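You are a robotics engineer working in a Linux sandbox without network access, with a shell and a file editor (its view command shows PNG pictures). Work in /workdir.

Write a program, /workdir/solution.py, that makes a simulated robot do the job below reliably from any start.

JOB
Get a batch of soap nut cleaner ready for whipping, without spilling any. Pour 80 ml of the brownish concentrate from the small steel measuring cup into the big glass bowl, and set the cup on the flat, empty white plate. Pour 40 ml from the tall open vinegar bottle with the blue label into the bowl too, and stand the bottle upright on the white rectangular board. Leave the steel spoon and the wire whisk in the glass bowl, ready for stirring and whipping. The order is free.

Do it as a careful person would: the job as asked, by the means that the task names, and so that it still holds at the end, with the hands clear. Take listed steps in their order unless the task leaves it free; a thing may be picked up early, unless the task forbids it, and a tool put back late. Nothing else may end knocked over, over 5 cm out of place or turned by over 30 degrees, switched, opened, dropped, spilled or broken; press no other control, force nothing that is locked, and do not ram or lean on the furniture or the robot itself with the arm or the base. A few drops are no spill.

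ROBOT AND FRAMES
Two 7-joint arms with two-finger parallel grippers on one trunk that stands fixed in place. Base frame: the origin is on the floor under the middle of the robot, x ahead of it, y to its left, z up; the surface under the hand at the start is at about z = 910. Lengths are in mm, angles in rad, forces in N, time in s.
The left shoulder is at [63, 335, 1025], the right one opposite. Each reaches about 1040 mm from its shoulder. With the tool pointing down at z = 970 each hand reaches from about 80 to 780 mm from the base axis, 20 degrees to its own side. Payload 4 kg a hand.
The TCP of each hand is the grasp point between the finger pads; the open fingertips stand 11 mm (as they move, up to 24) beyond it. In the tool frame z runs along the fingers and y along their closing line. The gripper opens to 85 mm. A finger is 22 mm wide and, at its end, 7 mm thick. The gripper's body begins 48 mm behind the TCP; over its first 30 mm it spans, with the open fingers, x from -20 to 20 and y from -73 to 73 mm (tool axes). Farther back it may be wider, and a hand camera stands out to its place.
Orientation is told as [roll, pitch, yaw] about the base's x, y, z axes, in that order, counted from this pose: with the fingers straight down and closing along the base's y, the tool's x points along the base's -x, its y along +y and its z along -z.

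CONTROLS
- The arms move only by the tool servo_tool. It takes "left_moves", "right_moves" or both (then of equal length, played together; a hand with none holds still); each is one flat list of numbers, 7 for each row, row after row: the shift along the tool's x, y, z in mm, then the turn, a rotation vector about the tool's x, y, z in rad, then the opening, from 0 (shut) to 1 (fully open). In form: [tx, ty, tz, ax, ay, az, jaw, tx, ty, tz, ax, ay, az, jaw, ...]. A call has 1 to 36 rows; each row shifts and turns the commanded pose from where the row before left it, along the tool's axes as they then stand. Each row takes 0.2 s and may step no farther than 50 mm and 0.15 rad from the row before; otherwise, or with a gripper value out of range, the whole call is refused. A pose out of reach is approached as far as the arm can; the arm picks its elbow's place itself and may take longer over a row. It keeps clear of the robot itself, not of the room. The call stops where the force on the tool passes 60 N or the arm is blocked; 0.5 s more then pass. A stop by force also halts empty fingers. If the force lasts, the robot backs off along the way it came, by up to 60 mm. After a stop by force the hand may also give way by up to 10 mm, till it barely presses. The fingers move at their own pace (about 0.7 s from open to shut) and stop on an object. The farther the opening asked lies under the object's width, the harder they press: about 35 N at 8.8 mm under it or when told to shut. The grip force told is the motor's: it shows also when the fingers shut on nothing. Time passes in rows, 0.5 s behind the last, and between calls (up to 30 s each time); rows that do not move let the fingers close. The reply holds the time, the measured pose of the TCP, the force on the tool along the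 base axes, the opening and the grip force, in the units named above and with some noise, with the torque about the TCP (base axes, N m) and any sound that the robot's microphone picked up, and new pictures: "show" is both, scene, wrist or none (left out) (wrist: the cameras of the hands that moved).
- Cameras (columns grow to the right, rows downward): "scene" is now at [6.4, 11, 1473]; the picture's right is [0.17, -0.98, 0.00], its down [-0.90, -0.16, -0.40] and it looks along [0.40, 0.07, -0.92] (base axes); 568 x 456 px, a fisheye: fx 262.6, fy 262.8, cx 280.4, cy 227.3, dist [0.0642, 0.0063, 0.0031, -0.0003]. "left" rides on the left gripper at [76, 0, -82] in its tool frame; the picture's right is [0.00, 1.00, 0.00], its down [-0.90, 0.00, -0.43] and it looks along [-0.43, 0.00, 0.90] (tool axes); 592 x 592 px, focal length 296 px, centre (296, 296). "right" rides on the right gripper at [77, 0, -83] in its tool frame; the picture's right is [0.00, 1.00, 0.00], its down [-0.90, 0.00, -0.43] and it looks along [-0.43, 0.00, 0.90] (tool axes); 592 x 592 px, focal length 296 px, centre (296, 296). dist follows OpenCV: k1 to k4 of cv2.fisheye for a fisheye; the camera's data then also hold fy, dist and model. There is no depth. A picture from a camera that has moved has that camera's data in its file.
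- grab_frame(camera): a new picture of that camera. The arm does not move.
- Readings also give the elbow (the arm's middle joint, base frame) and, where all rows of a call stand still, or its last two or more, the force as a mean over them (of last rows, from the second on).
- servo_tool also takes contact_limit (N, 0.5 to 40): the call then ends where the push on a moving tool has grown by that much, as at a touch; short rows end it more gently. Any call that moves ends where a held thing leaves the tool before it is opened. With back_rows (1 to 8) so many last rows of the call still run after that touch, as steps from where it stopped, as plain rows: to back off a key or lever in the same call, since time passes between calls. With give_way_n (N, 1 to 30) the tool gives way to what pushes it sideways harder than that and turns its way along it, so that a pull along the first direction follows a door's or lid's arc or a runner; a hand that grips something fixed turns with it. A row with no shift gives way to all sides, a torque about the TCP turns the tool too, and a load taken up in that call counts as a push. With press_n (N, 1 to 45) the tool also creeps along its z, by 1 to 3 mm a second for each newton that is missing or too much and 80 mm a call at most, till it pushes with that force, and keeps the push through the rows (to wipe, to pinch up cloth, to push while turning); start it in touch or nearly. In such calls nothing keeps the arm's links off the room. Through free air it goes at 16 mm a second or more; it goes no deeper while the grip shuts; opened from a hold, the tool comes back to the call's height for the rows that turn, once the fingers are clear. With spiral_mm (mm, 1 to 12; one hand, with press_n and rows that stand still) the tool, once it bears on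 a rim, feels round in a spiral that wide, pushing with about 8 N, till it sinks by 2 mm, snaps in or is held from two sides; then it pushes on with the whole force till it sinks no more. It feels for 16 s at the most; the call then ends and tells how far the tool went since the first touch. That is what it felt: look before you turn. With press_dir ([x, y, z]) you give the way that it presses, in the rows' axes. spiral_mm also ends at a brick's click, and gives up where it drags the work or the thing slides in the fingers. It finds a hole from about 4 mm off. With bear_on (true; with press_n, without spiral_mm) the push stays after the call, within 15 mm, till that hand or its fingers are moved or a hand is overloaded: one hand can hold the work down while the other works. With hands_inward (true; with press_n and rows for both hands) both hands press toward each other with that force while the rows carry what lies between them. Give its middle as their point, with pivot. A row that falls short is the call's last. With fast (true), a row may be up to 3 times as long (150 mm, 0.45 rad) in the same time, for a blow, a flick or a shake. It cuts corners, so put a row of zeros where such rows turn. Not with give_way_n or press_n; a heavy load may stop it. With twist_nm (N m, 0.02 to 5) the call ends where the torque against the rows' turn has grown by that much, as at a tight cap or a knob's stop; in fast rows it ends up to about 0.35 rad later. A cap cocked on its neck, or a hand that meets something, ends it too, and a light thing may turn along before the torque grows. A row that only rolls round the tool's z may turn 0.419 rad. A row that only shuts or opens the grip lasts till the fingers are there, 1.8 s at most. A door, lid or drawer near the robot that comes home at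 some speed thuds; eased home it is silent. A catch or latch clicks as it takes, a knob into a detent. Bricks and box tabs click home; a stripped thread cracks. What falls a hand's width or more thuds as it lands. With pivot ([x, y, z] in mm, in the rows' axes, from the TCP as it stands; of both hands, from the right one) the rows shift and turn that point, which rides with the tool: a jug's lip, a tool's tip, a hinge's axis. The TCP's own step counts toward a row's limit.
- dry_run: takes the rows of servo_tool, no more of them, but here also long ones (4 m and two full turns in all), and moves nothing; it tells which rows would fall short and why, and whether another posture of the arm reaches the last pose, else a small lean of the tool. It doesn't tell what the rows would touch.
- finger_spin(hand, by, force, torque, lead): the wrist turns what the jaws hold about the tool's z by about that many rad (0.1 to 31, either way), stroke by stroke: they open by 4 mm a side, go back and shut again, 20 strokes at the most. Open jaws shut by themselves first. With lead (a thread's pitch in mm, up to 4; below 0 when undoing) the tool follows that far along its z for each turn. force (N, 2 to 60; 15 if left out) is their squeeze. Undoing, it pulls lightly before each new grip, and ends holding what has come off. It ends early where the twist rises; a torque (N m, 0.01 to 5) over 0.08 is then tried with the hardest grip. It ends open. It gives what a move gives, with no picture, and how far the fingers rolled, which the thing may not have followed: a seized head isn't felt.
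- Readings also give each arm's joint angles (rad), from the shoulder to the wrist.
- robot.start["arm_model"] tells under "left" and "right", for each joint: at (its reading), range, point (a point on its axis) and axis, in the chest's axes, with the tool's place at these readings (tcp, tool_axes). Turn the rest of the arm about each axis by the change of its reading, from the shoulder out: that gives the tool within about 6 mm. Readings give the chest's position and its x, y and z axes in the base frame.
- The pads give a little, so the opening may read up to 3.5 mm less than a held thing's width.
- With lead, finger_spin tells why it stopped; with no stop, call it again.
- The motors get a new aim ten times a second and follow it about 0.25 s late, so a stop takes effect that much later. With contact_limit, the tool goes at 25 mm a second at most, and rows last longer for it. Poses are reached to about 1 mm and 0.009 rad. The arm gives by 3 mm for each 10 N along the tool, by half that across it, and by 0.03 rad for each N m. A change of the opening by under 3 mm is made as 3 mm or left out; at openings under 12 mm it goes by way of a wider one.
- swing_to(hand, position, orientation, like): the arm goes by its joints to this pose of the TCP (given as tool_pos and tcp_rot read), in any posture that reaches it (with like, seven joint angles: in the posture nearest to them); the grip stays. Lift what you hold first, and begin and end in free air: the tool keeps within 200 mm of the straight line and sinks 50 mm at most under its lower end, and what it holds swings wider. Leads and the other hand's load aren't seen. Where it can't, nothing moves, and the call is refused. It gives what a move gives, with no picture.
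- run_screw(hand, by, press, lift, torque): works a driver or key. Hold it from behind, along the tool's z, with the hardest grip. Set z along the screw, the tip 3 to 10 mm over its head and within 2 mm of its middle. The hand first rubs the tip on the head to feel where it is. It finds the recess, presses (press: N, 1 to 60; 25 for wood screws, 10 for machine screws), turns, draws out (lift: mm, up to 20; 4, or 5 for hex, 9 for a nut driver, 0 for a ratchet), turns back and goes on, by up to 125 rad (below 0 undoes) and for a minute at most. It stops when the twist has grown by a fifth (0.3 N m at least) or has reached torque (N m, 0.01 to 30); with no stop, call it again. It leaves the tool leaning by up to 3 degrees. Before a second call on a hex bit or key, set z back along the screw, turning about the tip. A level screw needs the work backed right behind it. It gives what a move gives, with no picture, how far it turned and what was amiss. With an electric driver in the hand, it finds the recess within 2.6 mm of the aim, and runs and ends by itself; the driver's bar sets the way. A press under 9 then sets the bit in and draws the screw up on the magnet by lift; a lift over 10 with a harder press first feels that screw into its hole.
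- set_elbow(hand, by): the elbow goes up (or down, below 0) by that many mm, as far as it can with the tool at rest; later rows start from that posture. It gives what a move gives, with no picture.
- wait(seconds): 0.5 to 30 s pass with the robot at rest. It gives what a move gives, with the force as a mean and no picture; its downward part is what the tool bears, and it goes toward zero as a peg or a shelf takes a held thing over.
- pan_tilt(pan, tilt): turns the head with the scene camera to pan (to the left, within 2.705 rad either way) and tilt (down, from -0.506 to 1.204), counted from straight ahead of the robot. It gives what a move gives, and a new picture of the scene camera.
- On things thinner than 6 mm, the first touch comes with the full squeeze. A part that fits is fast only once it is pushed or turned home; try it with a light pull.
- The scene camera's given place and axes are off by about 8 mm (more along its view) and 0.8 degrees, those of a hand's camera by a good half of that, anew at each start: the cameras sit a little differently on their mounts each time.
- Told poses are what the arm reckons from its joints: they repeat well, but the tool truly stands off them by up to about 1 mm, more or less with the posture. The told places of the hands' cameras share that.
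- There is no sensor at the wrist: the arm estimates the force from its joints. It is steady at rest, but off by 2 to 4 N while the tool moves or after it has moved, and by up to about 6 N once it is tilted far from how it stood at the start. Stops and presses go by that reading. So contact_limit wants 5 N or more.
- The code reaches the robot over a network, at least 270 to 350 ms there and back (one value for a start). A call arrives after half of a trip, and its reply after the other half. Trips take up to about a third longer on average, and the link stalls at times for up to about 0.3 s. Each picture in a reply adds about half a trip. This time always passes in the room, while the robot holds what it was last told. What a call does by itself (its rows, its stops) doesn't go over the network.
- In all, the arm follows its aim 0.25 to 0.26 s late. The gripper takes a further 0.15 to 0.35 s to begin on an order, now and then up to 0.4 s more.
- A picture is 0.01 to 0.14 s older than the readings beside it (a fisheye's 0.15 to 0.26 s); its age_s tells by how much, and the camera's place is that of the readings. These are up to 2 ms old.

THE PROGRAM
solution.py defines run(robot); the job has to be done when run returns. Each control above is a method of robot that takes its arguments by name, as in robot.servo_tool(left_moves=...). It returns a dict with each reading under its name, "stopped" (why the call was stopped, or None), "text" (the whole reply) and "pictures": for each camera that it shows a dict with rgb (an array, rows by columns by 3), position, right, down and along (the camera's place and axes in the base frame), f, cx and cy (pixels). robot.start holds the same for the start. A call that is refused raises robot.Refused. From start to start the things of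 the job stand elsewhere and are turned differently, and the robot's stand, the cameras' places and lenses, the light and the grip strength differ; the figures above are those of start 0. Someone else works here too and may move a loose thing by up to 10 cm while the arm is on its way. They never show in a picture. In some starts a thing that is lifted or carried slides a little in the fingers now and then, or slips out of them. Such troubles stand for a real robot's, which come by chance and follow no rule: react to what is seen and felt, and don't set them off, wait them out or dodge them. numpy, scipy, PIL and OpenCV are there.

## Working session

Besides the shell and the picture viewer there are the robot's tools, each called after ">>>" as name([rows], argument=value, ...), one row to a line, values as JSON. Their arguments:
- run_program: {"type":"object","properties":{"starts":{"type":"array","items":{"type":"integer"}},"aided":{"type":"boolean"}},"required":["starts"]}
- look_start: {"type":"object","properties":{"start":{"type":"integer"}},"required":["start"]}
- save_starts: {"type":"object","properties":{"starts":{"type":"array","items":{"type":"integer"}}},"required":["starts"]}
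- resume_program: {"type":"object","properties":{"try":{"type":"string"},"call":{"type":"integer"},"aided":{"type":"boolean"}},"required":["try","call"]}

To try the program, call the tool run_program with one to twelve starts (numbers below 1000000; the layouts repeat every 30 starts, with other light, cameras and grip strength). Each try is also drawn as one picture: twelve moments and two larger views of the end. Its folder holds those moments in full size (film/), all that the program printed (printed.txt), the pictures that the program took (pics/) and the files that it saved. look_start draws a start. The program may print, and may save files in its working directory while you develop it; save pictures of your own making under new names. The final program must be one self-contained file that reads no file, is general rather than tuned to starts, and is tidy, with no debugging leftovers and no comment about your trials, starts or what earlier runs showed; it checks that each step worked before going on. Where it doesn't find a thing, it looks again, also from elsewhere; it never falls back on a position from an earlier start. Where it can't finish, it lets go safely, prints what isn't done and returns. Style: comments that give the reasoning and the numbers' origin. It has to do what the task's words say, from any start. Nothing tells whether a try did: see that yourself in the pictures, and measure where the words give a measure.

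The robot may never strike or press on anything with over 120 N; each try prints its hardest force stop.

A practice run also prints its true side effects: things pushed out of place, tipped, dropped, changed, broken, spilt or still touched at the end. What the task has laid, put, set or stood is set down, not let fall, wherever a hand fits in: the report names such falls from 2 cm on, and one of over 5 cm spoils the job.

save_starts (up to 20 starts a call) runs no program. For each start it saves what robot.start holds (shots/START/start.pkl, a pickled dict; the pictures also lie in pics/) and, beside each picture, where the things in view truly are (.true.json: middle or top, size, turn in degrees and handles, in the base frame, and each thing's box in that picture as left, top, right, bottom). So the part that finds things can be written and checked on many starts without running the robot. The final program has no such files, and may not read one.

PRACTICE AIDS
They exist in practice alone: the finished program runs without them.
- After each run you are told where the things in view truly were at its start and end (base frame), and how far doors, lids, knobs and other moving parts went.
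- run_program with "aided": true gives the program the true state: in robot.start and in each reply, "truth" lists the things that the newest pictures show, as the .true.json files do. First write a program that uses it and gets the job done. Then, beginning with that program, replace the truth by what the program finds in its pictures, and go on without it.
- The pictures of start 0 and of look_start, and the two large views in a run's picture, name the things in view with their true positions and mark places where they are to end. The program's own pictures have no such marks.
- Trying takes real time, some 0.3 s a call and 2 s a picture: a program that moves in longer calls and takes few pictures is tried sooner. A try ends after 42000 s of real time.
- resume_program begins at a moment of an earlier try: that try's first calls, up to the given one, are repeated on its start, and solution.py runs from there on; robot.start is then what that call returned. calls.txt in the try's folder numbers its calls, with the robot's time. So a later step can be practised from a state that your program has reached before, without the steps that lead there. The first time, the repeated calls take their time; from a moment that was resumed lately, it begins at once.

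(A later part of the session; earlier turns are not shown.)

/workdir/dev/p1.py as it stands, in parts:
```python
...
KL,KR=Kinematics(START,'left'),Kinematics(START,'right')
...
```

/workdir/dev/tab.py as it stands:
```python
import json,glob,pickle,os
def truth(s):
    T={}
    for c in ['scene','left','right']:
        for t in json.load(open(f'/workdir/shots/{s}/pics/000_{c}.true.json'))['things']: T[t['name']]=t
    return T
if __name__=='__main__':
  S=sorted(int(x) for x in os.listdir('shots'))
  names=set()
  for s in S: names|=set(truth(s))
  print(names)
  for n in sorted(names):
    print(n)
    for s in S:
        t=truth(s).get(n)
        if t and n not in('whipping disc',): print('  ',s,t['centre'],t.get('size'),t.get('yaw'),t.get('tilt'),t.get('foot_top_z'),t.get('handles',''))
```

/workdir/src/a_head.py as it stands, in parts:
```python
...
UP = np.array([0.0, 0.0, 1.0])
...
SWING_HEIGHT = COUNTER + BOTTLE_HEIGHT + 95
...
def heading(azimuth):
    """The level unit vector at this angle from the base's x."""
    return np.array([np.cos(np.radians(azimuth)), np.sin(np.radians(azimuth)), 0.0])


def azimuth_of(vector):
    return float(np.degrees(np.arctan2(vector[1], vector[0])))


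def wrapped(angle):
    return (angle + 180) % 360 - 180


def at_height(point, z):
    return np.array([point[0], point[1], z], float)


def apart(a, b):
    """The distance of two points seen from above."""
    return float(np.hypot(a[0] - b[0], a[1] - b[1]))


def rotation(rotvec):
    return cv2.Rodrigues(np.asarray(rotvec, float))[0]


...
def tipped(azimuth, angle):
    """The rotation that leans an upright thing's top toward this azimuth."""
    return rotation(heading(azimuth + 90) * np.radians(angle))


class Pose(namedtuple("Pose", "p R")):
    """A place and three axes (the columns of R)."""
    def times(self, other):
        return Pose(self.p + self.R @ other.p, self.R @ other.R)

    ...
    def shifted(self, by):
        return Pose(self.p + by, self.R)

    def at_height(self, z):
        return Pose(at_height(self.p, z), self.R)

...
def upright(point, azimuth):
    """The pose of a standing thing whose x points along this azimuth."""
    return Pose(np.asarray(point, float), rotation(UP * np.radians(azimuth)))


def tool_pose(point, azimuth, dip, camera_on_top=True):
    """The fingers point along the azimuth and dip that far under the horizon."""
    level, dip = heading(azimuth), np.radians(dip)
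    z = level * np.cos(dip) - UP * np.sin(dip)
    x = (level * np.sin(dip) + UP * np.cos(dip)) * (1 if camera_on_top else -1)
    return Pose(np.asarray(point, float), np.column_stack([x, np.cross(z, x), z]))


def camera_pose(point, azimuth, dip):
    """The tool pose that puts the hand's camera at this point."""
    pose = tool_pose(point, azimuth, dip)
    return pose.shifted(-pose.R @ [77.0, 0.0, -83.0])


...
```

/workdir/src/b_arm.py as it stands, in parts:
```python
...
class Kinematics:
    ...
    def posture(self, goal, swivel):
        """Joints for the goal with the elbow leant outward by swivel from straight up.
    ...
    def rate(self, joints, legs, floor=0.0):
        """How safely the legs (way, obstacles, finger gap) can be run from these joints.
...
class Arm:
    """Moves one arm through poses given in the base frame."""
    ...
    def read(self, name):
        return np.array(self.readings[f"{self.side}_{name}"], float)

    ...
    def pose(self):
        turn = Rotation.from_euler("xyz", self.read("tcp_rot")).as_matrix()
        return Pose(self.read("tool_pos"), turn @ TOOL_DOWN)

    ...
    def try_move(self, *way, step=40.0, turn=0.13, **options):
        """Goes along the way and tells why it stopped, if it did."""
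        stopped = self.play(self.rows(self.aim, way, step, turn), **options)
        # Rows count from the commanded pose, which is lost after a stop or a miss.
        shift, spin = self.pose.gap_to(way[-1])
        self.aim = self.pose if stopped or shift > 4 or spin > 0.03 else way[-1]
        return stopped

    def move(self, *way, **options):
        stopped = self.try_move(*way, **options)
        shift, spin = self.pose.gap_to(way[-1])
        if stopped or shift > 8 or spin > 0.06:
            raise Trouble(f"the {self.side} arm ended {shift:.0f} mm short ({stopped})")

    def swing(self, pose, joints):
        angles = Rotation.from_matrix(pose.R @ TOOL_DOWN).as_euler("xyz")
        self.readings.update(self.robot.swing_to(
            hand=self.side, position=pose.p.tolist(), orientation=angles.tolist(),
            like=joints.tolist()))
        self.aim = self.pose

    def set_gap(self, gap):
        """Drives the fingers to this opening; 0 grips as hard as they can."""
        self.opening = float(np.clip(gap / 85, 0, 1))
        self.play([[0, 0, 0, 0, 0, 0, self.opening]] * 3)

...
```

View /workdir/v/a.png

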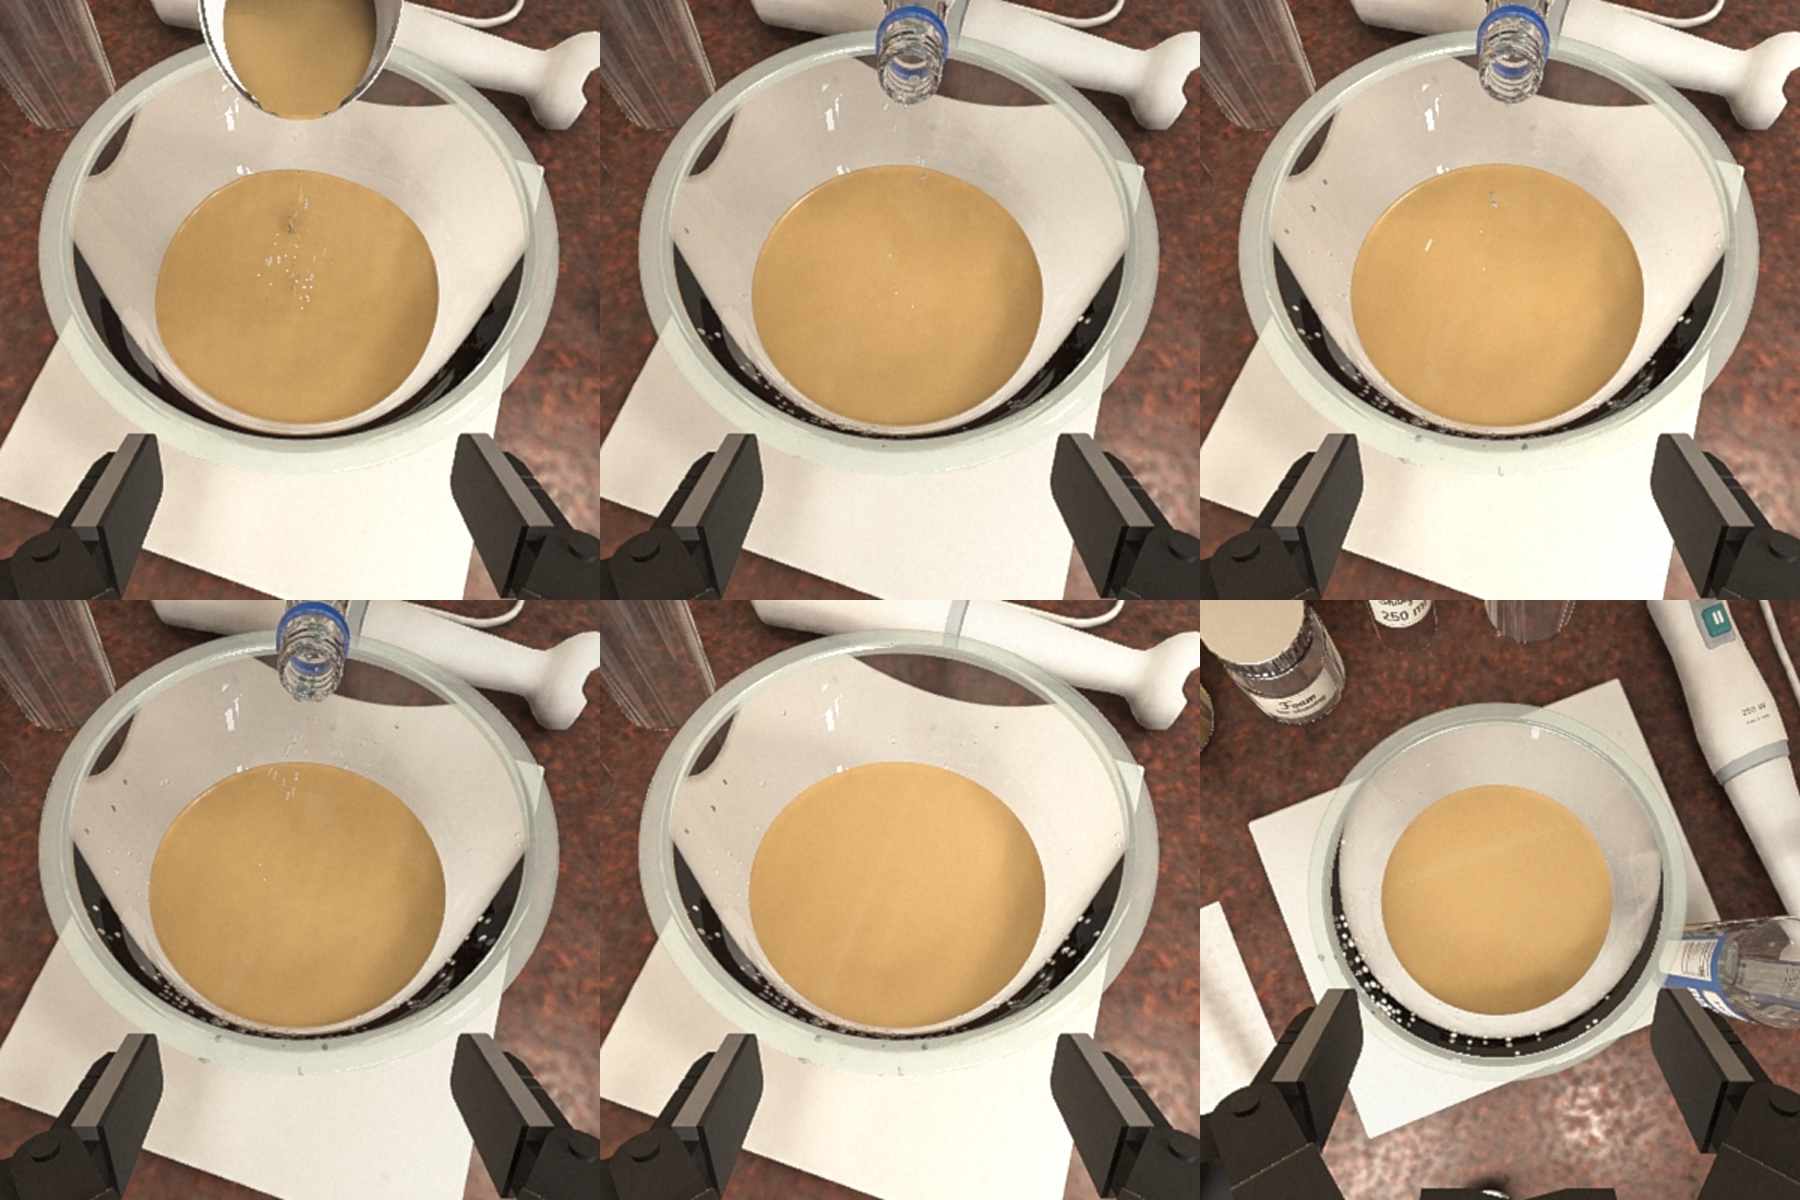

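```bash
cd /workdir; cat > dev/spy.py <<'E'


import time as _time
class _Spy:
    def __init__(s,robot):
        s._r=robot; s.start=robot.start; s.Refused=robot.Refused; s.T={}; s.n=0; s.t=0; s.t0=_time.time(); s._see(robot.start,'start')
    def _see(s,rep,name):
        s.t=rep.get('t',s.t)
        for t in rep.get('truth') or []:
            if t['name'] not in('measuring cup','glass bowl','side plate','vinegar bottle','white board','spoon','whisk','lid'): continue
            o=s.T.get(t['name']); s.T[t['name']]=t
            if o is None or np.abs(np.r_[np.array(o['centre'])-t['centre'],o['yaw']-t['yaw'],o['tilt']-t['tilt']]).max()>0:
                print('  TRUE',s.n,t['name'],t['centre'],t['yaw'],t['tilt'],t.get('handles',''))
    def __getattr__(s,name):
        f=getattr(s._r,name)
        def call(**kw):
            rep=f(**kw); s.n+=1
            h=kw.get('hand') or ('left' if 'left_moves' in kw else 'right')
            info=kw.get('camera') or (rep['text'][:200] if name=='dry_run' else f"{h} {rep[h+'_tool_pos']} q{np.round(rep[h+'_joint angles'],2).tolist()} F{rep[h+'_contact_force']} T{rep[h+'_torque']} gap {rep[h+'_finger_gap']} {rep['stopped'] or ''} {[l for l in rep['text'].splitlines() if 'sound' in l or 'hear' in l] or ''}")
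            print(f"CALL {s.n} t={rep.get('t',s.t)} real={_time.time()-s.t0:.0f} {name} {info}")
            s._see(rep,name); return rep
        return call
_run=run
def run(robot):
    np.set_printoptions(suppress=True,precision=2,linewidth=200)
    _run(_Spy(robot))
E
cat > dev/e4.py <<'E'
def best(arm,options):
    top=(-9,None,None)
    for key,legs in options:
        for sw in (35,15,55):
            H=legs[0][0][0].at_height(SWING_HEIGHT); q=arm.model.posture(H,sw); r=arm.model.rate(q,legs,max(top[0],0))
            if r>top[0]: top=(r,key,legs,H,q)
            if r>=.9: return top
    return top
SURVEY={'left':[tool_pose([360,420,1238],-140,85),camera_pose([450,300,1350],-60,62)],'right':[tool_pose([360,-400,1238],140,85),camera_pose([430,-150,1350],60,62)]}
def tool_options(name,c,az,bowl,obs):
    for dip,top,out in itertools.product((65,78,90) if name=='spoon' else (60,75,90),(True,False),(175,130,90,45) if name=='spoon' else (125,150,175,100)):
        if name=='spoon': grip=tool_pose([-20,0,24*np.sin(np.radians(dip))+11*np.cos(np.radians(dip))+2],0,dip,top); slope=37; rim=np.array([-70,0,6.])
        else: grip=tool_pose([-100,0,23*np.sin(np.radians(dip))+11*np.cos(np.radians(dip))+2],0,dip,top); slope=33; rim=np.array([-60,0,5.])
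        G=upright(c,az).times(grip); R=tipped(out+180,slope)@upright(c,out+180).R
        P=Pose(at_height(bowl,1023)+113*heading(out)-R@rim,R).times(grip)
        yield (dip,top,out),[([G.shifted(UP*80)],obs,85),([G,G.at_height(1170),P.at_height(1190),P.shifted(UP*100)],obs,30),([P],obs[1:],30)]
def run(robot):
    rd=dict(robot.start); Lf=Arm(robot,'left',rd); R=Arm(robot,'right',rd); T=robot.T
    def snap(cam,tag): robot.grab_frame(camera=cam); print('SNAP',cam,tag,rd['t'])
    at=lambda n,z=910:at_height(T[n]['centre'],z)
    for arm in (Lf,R):
        for P in SURVEY[arm.side]: arm.swing(P,arm.model.posture(P,25)); snap(arm.side,'survey')
    bowl=at('glass bowl')
    def obs(): b=at('vinegar bottle'); return [[*bowl[:2],124,1023],[*b[:2],33,1065],[*b[:2],16,1143]]
    def go(arm,options,tag):
        r=best(arm,options); print('PLAN',tag,r[:2])
        if r[0]<=.1: return None
        arm.swing(r[3],r[4]); arm.move(r[2][0][0][0]); snap(arm.side,tag); return r[2]
    a=T['measuring cup']['yaw']+180; c=at('measuring cup')+43.5*heading(a)
    if go(R,[(0,[([upright(c,a).times(tool_pose([-72,0,105],0,45))],obs(),85)])],'cup'): R.move(R.aim.at_height(SWING_HEIGHT))
    if go(R,[(a,[([upright(at('vinegar bottle'),a).times(tool_pose([-85,0,175],0,22))],obs(),85)]) for a in(80,100,120,60)],'bottle'): R.move(R.aim.at_height(SWING_HEIGHT))
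    P=SURVEY['right'][0]; R.swing(P,R.model.posture(P,25)); snap('scene','all')
    for name in('spoon','whisk'):
        opts=lambda:tool_options(name,at(name),T[name]['yaw'],bowl,obs())
        legs=go(Lf,opts(),name)
        if not legs: continue
        if apart(legs[1][0][0].p,next(opts())[1][1][0][0].p)>3:
            Lf.move(Lf.aim.at_height(SWING_HEIGHT)); legs=go(Lf,opts(),name)
            if not legs: continue
        Lf.set_gap(36 if name=='spoon' else 45); G=legs[1][0][0]; Lf.move(G,step=20); snap('left','at'+name); Lf.set_gap(0)
        Lf.try_move(*legs[1][0][1:]); snap('left','held'+name); P=legs[2][0][0]
        Lf.try_move(P.shifted(UP*25),step=20); Lf.try_move(P.shifted(UP*2),step=4,contact_limit=6); snap('left','in'+name); Lf.set_gap(40); Lf.move(Lf.aim.shifted(UP*60),step=20); Lf.set_gap(85); snap('left','left'+name)
        Lf.move(P.at_height(1190)); Lf.try_move(Lf.aim.at_height(SWING_HEIGHT).shifted([-70,40,0]))
E
cat src/a_head.py src/b_arm.py dev/e4.py dev/spy.py > solution.py
cat > dev/p3.py <<'E'
from p1 import *
exec(open('/workdir/dev/e4.py').read())
class A: model=KL
for K,s in((KL,'left'),(KR,'right')): print([K.posture(P,25) for P in SURVEY[s]])
for s in range(30):
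    T=truth(s); at=lambda n:at_height(T[n]['centre'],910); bowl=at('glass bowl'); o=f'{s} '
    for b in(at('vinegar bottle'),bowl+[-106,-140,0]):
      obs=[[*bowl[:2],124,1023],[*b[:2],33,1065],[*b[:2],16,1143]]
      for n in('spoon','whisk'):
        r=best(A,tool_options(n,at(n),T[n]['yaw'],bowl,obs)); o+=f'{n} {r[0]:.2f} {r[1]} | '
    print(o)
E
cd dev; time python3 p3.py
```

```text
[array([-1.23,  0.29, -1.34,  1.11,  0.24,  2.01,  2.43]), array([-1.47,  0.28, -1.49,  1.28, -0.15,  1.59,  1.05])]
[array([-1.21,  0.29, -1.39,  1.13,  0.24,  2.01,  2.36]), array([-1.43,  0.21, -1.82,  1.38, -0.1 ,  1.43,  0.68])]
0 spoon 0.29 (90, True, 45) | whisk 0.04 (60, True, 150) | spoon 0.29 (90, True, 45) | whisk 0.04 (60, True, 150) | 
1 spoon 0.76 (90, False, 45) | whisk 0.48 (60, True, 150) | spoon 0.96 (90, False, 45) | whisk 0.48 (60, True, 150) | 
2 spoon -0.01 (90, True, 175) | whisk -0.00 (90, True, 175) | spoon 0.02 (90, False, 45) | whisk -0.00 (90, True, 175) | 
3 spoon 0.55 (90, True, 45) | whisk -0.00 (75, True, 175) | spoon 0.55 (90, True, 45) | whisk -0.00 (75, False, 175) | 
4 spoon -0.01 (65, False, 175) | whisk -0.04 (75, False, 125) | spoon -0.01 (65, False, 175) | whisk -0.04 (75, False, 125) | 
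5 spoon 0.54 (90, True, 45) | whisk 0.48 (60, True, 150) | spoon 0.54 (90, True, 45) | whisk 0.48 (60, True, 150) | 
6 spoon -0.00 (78, False, 90) | whisk -0.03 (90, False, 150) | spoon -0.00 (78, False, 90) | whisk -0.03 (90, False, 150) | 
7 spoon -0.00 (78, True, 45) | whisk -0.00 (75, True, 150) | spoon -0.00 (78, True, 45) | whisk -0.00 (75, True, 150) | 
8 spoon -0.00 (65, True, 90) | whisk -0.00 (75, True, 150) | spoon -0.00 (65, True, 90) | whisk -0.00 (75, True, 150) | 
9 spoon -0.00 (90, True, 45) | whisk 0.04 (60, True, 150) | spoon -0.00 (90, True, 45) | whisk 0.04 (60, True, 150) | 
10 spoon -0.01 (78, True, 130) | whisk -0.01 (90, True, 150) | spoon -0.01 (78, True, 130) | whisk -0.01 (90, True, 150) | 
11 spoon -0.00 (90, False, 175) | whisk -0.01 (90, False, 150) | spoon -0.00 (90, False, 175) | whisk -0.01 (90, False, 150) | 
12 spoon -0.00 (65, True, 90) | whisk -0.00 (75, True, 150) | spoon -0.00 (65, True, 90) | whisk -0.00 (75, True, 150) | 
13 spoon -0.01 (90, True, 45) | whisk -0.03 (90, False, 150) | spoon -0.01 (90, True, 45) | whisk -0.03 (90, False, 150) | 
14 spoon 0.91 (90, True, 45) | whisk 0.44 (60, True, 175) | spoon 0.91 (90, True, 45) | whisk 0.44 (60, True, 175) | 
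15 spoon 0.50 (90, True, 45) | whisk -0.01 (75, True, 175) | spoon 0.50 (90, True, 45) | whisk -0.01 (75, True, 175) | 
16 spoon 0.78 (90, False, 45) | whisk -0.01 (90, True, 125) | spoon 0.78 (90, False, 45) | whisk -0.01 (90, True, 125) | 
17 spoon 0.87 (90, True, 45) | whisk 0.48 (60, True, 150) | spoon 0.87 (90, True, 45) | whisk 0.48 (60, True, 150) | 
18 spoon 0.59 (90, True, 45) | whisk 0.02 (60, True, 150) | spoon 0.59 (90, True, 45) | whisk 0.02 (60, True, 150) | 
19 spoon 0.90 (90, False, 45) | whisk 0.44 (60, True, 175) | spoon 0.90 (90, False, 45) | whisk 0.44 (60, True, 175) | 
20 spoon 0.81 (90, False, 45) | whisk 0.05 (60, False, 125) | spoon 0.81 (90, False, 45) | whisk 0.05 (60, False, 125) | 
21 spoon 0.15 (90, False, 45) | whisk 0.30 (60, True, 175) | spoon 0.67 (90, False, 45) | whisk 0.30 (60, True, 175) | 
22 spoon -0.02 (78, True, 175) | whisk -0.03 (90, False, 150) | spoon -0.02 (78, True, 175) | whisk -0.03 (90, False, 150) | 
23 spoon 0.61 (90, True, 45) | whisk 0.04 (60, True, 150) | spoon 0.61 (90, True, 45) | whisk 0.04 (60, True, 150) | 
24 spoon -0.03 (65, False, 130) | whisk -0.03 (90, False, 150) | spoon -0.03 (65, False, 130) | whisk -0.03 (90, False, 150) | 
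25 spoon 0.36 (90, True, 45) | whisk 0.06 (60, True, 150) | spoon 0.36 (90, True, 45) | whisk 0.06 (60, True, 150) | 
26 spoon 0.05 (78, True, 45) | whisk 0.14 (60, True, 150) | spoon 0.05 (78, True, 45) | whisk 0.14 (60, True, 150) | 
27 spoon -0.01 (65, False, 175) | whisk -0.03 (90, False, 150) | spoon -0.01 (65, True, 175) | whisk -0.03 (90, False, 150) | 
28 spoon -0.01 (65, False, 175) | whisk -0.01 (90, True, 150) | spoon -0.00 (78, True, 130) | whisk -0.01 (90, True, 150) | 
29 spoon 0.62 (90, True, 45) | whisk 0.30 (60, True, 175) | spoon 0.62 (90, True, 45) | whisk 0.30 (60, True, 175) | 
real	1m49.877s
user	1m46.946s
sys	0m0.160s
```

```bash
cd /workdir; python3 - <<'E'
s=open('dev/e4.py').read()
a=s.index('def best'); b=s.index('SURVEY=')
s=s[:a]+'''def high_over(model,pose):
    out=pose.p-model.pivots[1]
    lean=np.interp(np.hypot(*out[:2]),[200,450],[5,25])*np.interp(-pose.R[2,2],[.85,.98],[0,1])
    return Pose(at_height(pose.p,SWING_HEIGHT),tipped(azimuth_of(out)+180,lean)@pose.R)
def best(arm,options):
    top=(-9,None,None)
    for key,legs in options:
        for sw in (30,50):
            H=high_over(arm.model,legs[0][0][0]); q=arm.model.posture(H,sw); r=arm.model.rate(q,legs,max(top[0],0))
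            if r>top[0]: top=(r,key,legs,H,q)
            if r>=.6: return top
    return top
def bowl_obs(bowl): return [[*bowl[:2],100,962]]+[[*(bowl+116*heading(a))[:2],9,1023] for a in range(0,360,10)]
'''+s[b:]
a=s.index('def tool_options'); b=s.index('def run')
s=s[:a]+'''def tool_options(name,c,az,bowl,obs):
    for (out,roll),top,long in itertools.product(((0,0),(-30,0),(30,15),(-60,-15)) if name=='spoon' else ((70,35),(100,45),(45,25),(-70,-35)),(False,True),(0,1)):
        if name=='spoon': grip=tool_pose([-20,0,26],0,90,top); slope=37; rim=np.array([-70,0,6.])
        else: grip=tool_pose([-95,0,26],0,90,top); slope=33; rim=np.array([-60,0,5.])
        G=upright(c,az).times(grip)
        def lean(sl,up):
            R=tipped(out+180,sl)@upright(c,out+180).R@rotation([np.radians(roll),0,0])
            return Pose(at_height(bowl,1023+up)+113*heading(out)-R@rim,R).times(grip)
        turn=wrapped(out+180-az); turn-=long*360*np.sign(turn)
        mid=at_height(bowl,1090)+[-190,190,0]
        way=[Pose(G.at_height(1090).p*(1-k)+k*mid,rotation(UP*np.radians(turn*k))@G.R) for k in(0,.33,.67,1)]
        yield (out,roll,top,long),[([G.shifted(UP*90)],obs,85),([G,*way,lean(slope/2,70)],obs,30),([lean(slope,0)],obs[-2:],30)]
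'''+s[b:]
s=s.replace("[[*bowl[:2],124,1023],[*b[:2],33,1065]","bowl_obs(bowl)+[[*b[:2],33,1065]").replace("-140,85","-120,75").replace("140,85","120,75")
s=s.replace("Lf.move(Lf.aim.at_height(SWING_HEIGHT)); legs","Lf.move(high_over(Lf.model,Lf.aim)); legs").replace("Lf.move(P.at_height(1190)); Lf.try_move(Lf.aim.at_height(SWING_HEIGHT).shifted([-70,40,0]))","Lf.try_move(P.at_height(1150),P.at_height(SWING_HEIGHT).shifted([-100,40,0]))")
open('dev/e4.py','w').write(s)
s=open('dev/p3.py').read()
s=s.replace("obs=[[*bowl[:2],124,1023],","obs=bowl_obs(bowl)+[")
open('dev/p3.py','w').write(s)
E
cd dev; time python3 p3.py
```

```text
[array([-1.12,  0.33, -1.1 ,  1.05,  0.08,  2.08,  2.15]), array([-1.47,  0.28, -1.49,  1.28, -0.15,  1.59,  1.05])]
[array([-1.12,  0.32, -1.16,  1.07,  0.07,  2.07,  2.09]), array([-1.43,  0.21, -1.82,  1.38, -0.1 ,  1.43,  0.68])]
0 spoon 1.00 (0, 0, False, 0) | whisk 0.84 (70, 35, False, 0) | spoon 1.00 (0, 0, False, 0) | whisk 0.84 (70, 35, False, 0) | 
1 spoon 1.00 (0, 0, False, 0) | whisk 0.49 (70, 35, False, 0) | spoon 1.00 (0, 0, False, 0) | whisk 0.49 (70, 35, False, 0) | 
2 spoon -0.01 (0, 0, True, 0) | whisk 1.00 (70, 35, False, 0) | spoon 1.00 (30, 15, False, 0) | whisk 1.00 (70, 35, False, 0) | 
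3 spoon 0.98 (0, 0, False, 0) | whisk 0.28 (70, 35, False, 0) | spoon 0.98 (0, 0, False, 0) | whisk 1.00 (70, 35, False, 0) | 
4 spoon 0.82 (0, 0, False, 0) | whisk 0.90 (70, 35, False, 0) | spoon 0.82 (0, 0, False, 0) | whisk 0.90 (70, 35, False, 0) | 
5 spoon 1.00 (0, 0, False, 0) | whisk 0.49 (70, 35, False, 0) | spoon 1.00 (0, 0, False, 0) | whisk 0.49 (70, 35, False, 0) | 
6 spoon 1.00 (30, 15, False, 0) | whisk 1.00 (70, 35, False, 0) | spoon 1.00 (30, 15, False, 0) | whisk 1.00 (70, 35, False, 0) | 
7 spoon 0.81 (0, 0, True, 0) | whisk 0.80 (70, 35, False, 0) | spoon 0.81 (0, 0, True, 0) | whisk 0.80 (70, 35, False, 0) | 
8 spoon 0.52 (0, 0, False, 1) | whisk 0.80 (70, 35, False, 0) | spoon 0.85 (0, 0, False, 1) | whisk 0.80 (70, 35, False, 0) | 
9 spoon 0.71 (0, 0, False, 1) | whisk 0.84 (70, 35, False, 0) | spoon 1.00 (0, 0, False, 1) | whisk 0.84 (70, 35, False, 0) | 
10 spoon 0.09 (-60, -15, True, 0) | whisk 1.00 (70, 35, False, 0) | spoon 0.09 (-60, -15, True, 0) | whisk 1.00 (70, 35, False, 0) | 
11 spoon 1.00 (30, 15, False, 0) | whisk 1.00 (70, 35, False, 0) | spoon 1.00 (30, 15, False, 0) | whisk 1.00 (70, 35, False, 0) | 
12 spoon 0.85 (0, 0, False, 1) | whisk 0.80 (70, 35, False, 0) | spoon 0.85 (0, 0, False, 1) | whisk 0.80 (70, 35, False, 0) | 
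13 spoon 1.00 (30, 15, False, 0) | whisk 1.00 (70, 35, False, 0) | spoon 1.00 (30, 15, False, 0) | whisk 1.00 (70, 35, False, 0) | 
14 spoon 0.86 (0, 0, False, 1) | whisk 0.61 (70, 35, False, 0) | spoon 0.86 (0, 0, False, 1) | whisk 0.61 (70, 35, False, 0) | 
15 spoon 1.00 (0, 0, False, 0) | whisk 0.47 (70, 35, False, 0) | spoon 1.00 (0, 0, False, 0) | whisk 0.89 (70, 35, False, 0) | 
16 spoon 0.75 (0, 0, False, 0) | whisk 1.00 (70, 35, False, 0) | spoon 0.75 (0, 0, False, 0) | whisk 1.00 (70, 35, False, 0) | 
17 spoon 0.87 (0, 0, False, 1) | whisk 0.49 (70, 35, False, 0) | spoon 0.87 (0, 0, False, 1) | whisk 0.49 (70, 35, False, 0) | 
18 spoon 1.00 (0, 0, False, 0) | whisk 1.00 (70, 35, False, 0) | spoon 1.00 (0, 0, False, 0) | whisk 1.00 (70, 35, False, 0) | 
19 spoon 1.00 (0, 0, False, 0) | whisk 0.61 (70, 35, False, 0) | spoon 1.00 (0, 0, False, 0) | whisk 0.61 (70, 35, False, 0) | 
20 spoon 1.00 (0, 0, False, 0) | whisk 0.36 (70, 35, False, 0) | spoon 1.00 (0, 0, False, 0) | whisk 0.36 (70, 35, False, 0) | 
21 spoon 0.15 (0, 0, False, 0) | whisk 0.45 (70, 35, False, 0) | spoon 1.00 (0, 0, False, 0) | whisk 0.45 (70, 35, False, 0) | 
22 spoon 0.95 (30, 15, False, 0) | whisk 1.00 (70, 35, False, 0) | spoon 0.95 (30, 15, False, 0) | whisk 1.00 (70, 35, False, 0) | 
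23 spoon 1.00 (0, 0, False, 0) | whisk 0.84 (70, 35, False, 0) | spoon 1.00 (0, 0, False, 0) | whisk 0.84 (70, 35, False, 0) | 
24 spoon 1.00 (30, 15, False, 0) | whisk 1.00 (70, 35, False, 0) | spoon 1.00 (30, 15, False, 0) | whisk 1.00 (70, 35, False, 0) | 
25 spoon 1.00 (0, 0, False, 0) | whisk 0.94 (70, 35, False, 0) | spoon 1.00 (0, 0, False, 0) | whisk 0.94 (70, 35, False, 0) | 
26 spoon 0.88 (0, 0, False, 1) | whisk 0.96 (70, 35, False, 0) | spoon 1.00 (0, 0, False, 1) | whisk 0.96 (70, 35, False, 0) | 
27 spoon -0.02 (0, 0, False, 1) | whisk 1.00 (70, 35, False, 0) | spoon 0.92 (30, 15, False, 1) | whisk 1.00 (70, 35, False, 0) | 
28 spoon -0.08 (0, 0, True, 0) | whisk 1.00 (70, 35, False, 0) | spoon 0.60 (0, 0, False, 1) | whisk 1.00 (70, 35, False, 0) | 
29 spoon 0.93 (0, 0, False, 1) | whisk 0.45 (70, 35, False, 0) | spoon 0.93 (0, 0, False, 1) | whisk 0.45 (70, 35, False, 0) | 
real	0m12.381s
user	0m12.445s
sys	0m0.068s
```

```bash
cd /workdir; python3 - <<'E'
s=open('dev/e4.py').read()
s=s.replace("[360,420,1238],-120,75","[310,420,1238],-120,80").replace("[360,-400,1238],120,75","[310,-410,1238],120,80")
s=s.replace("return Pose(at_height(pose.p,SWING_HEIGHT),tipped","return Pose(at_height(pose.p,SWING_HEIGHT)-lean*2*heading(azimuth_of(out)),tipped")
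open('dev/e4.py','w').write(s)
E
cd dev; python3 p3.py | sed -n '1,2p;13p'; cd ..; cat src/a_head.py src/b_arm.py dev/e4.py dev/spy.py > solution.py
```

```text
[array([-1.61,  0.24, -1.53,  1.21,  0.11,  2.02,  2.2 ]), array([-1.47,  0.28, -1.49,  1.28, -0.15,  1.59,  1.05])]
[array([-1.62,  0.23, -1.56,  1.22,  0.09,  2.02,  2.19]), array([-1.43,  0.21, -1.82,  1.38, -0.1 ,  1.43,  0.68])]
10 spoon 0.36 (-60, -15, True, 0) | whisk 1.00 (70, 35, False, 0) | spoon 0.36 (-60, -15, True, 0) | whisk 1.00 (70, 35, False, 0) | 
```

```bash
cd /workdir; sed -i 's/\[310,420,1238\],-120,80/[290,420,1238],-110,80/; s/\[310,-410,1238\],120,80/[290,-410,1238],110,80/' dev/e4.py; cat src/a_head.py src/b_arm.py dev/e4.py dev/spy.py > solution.py
```

```text
(no output)
```

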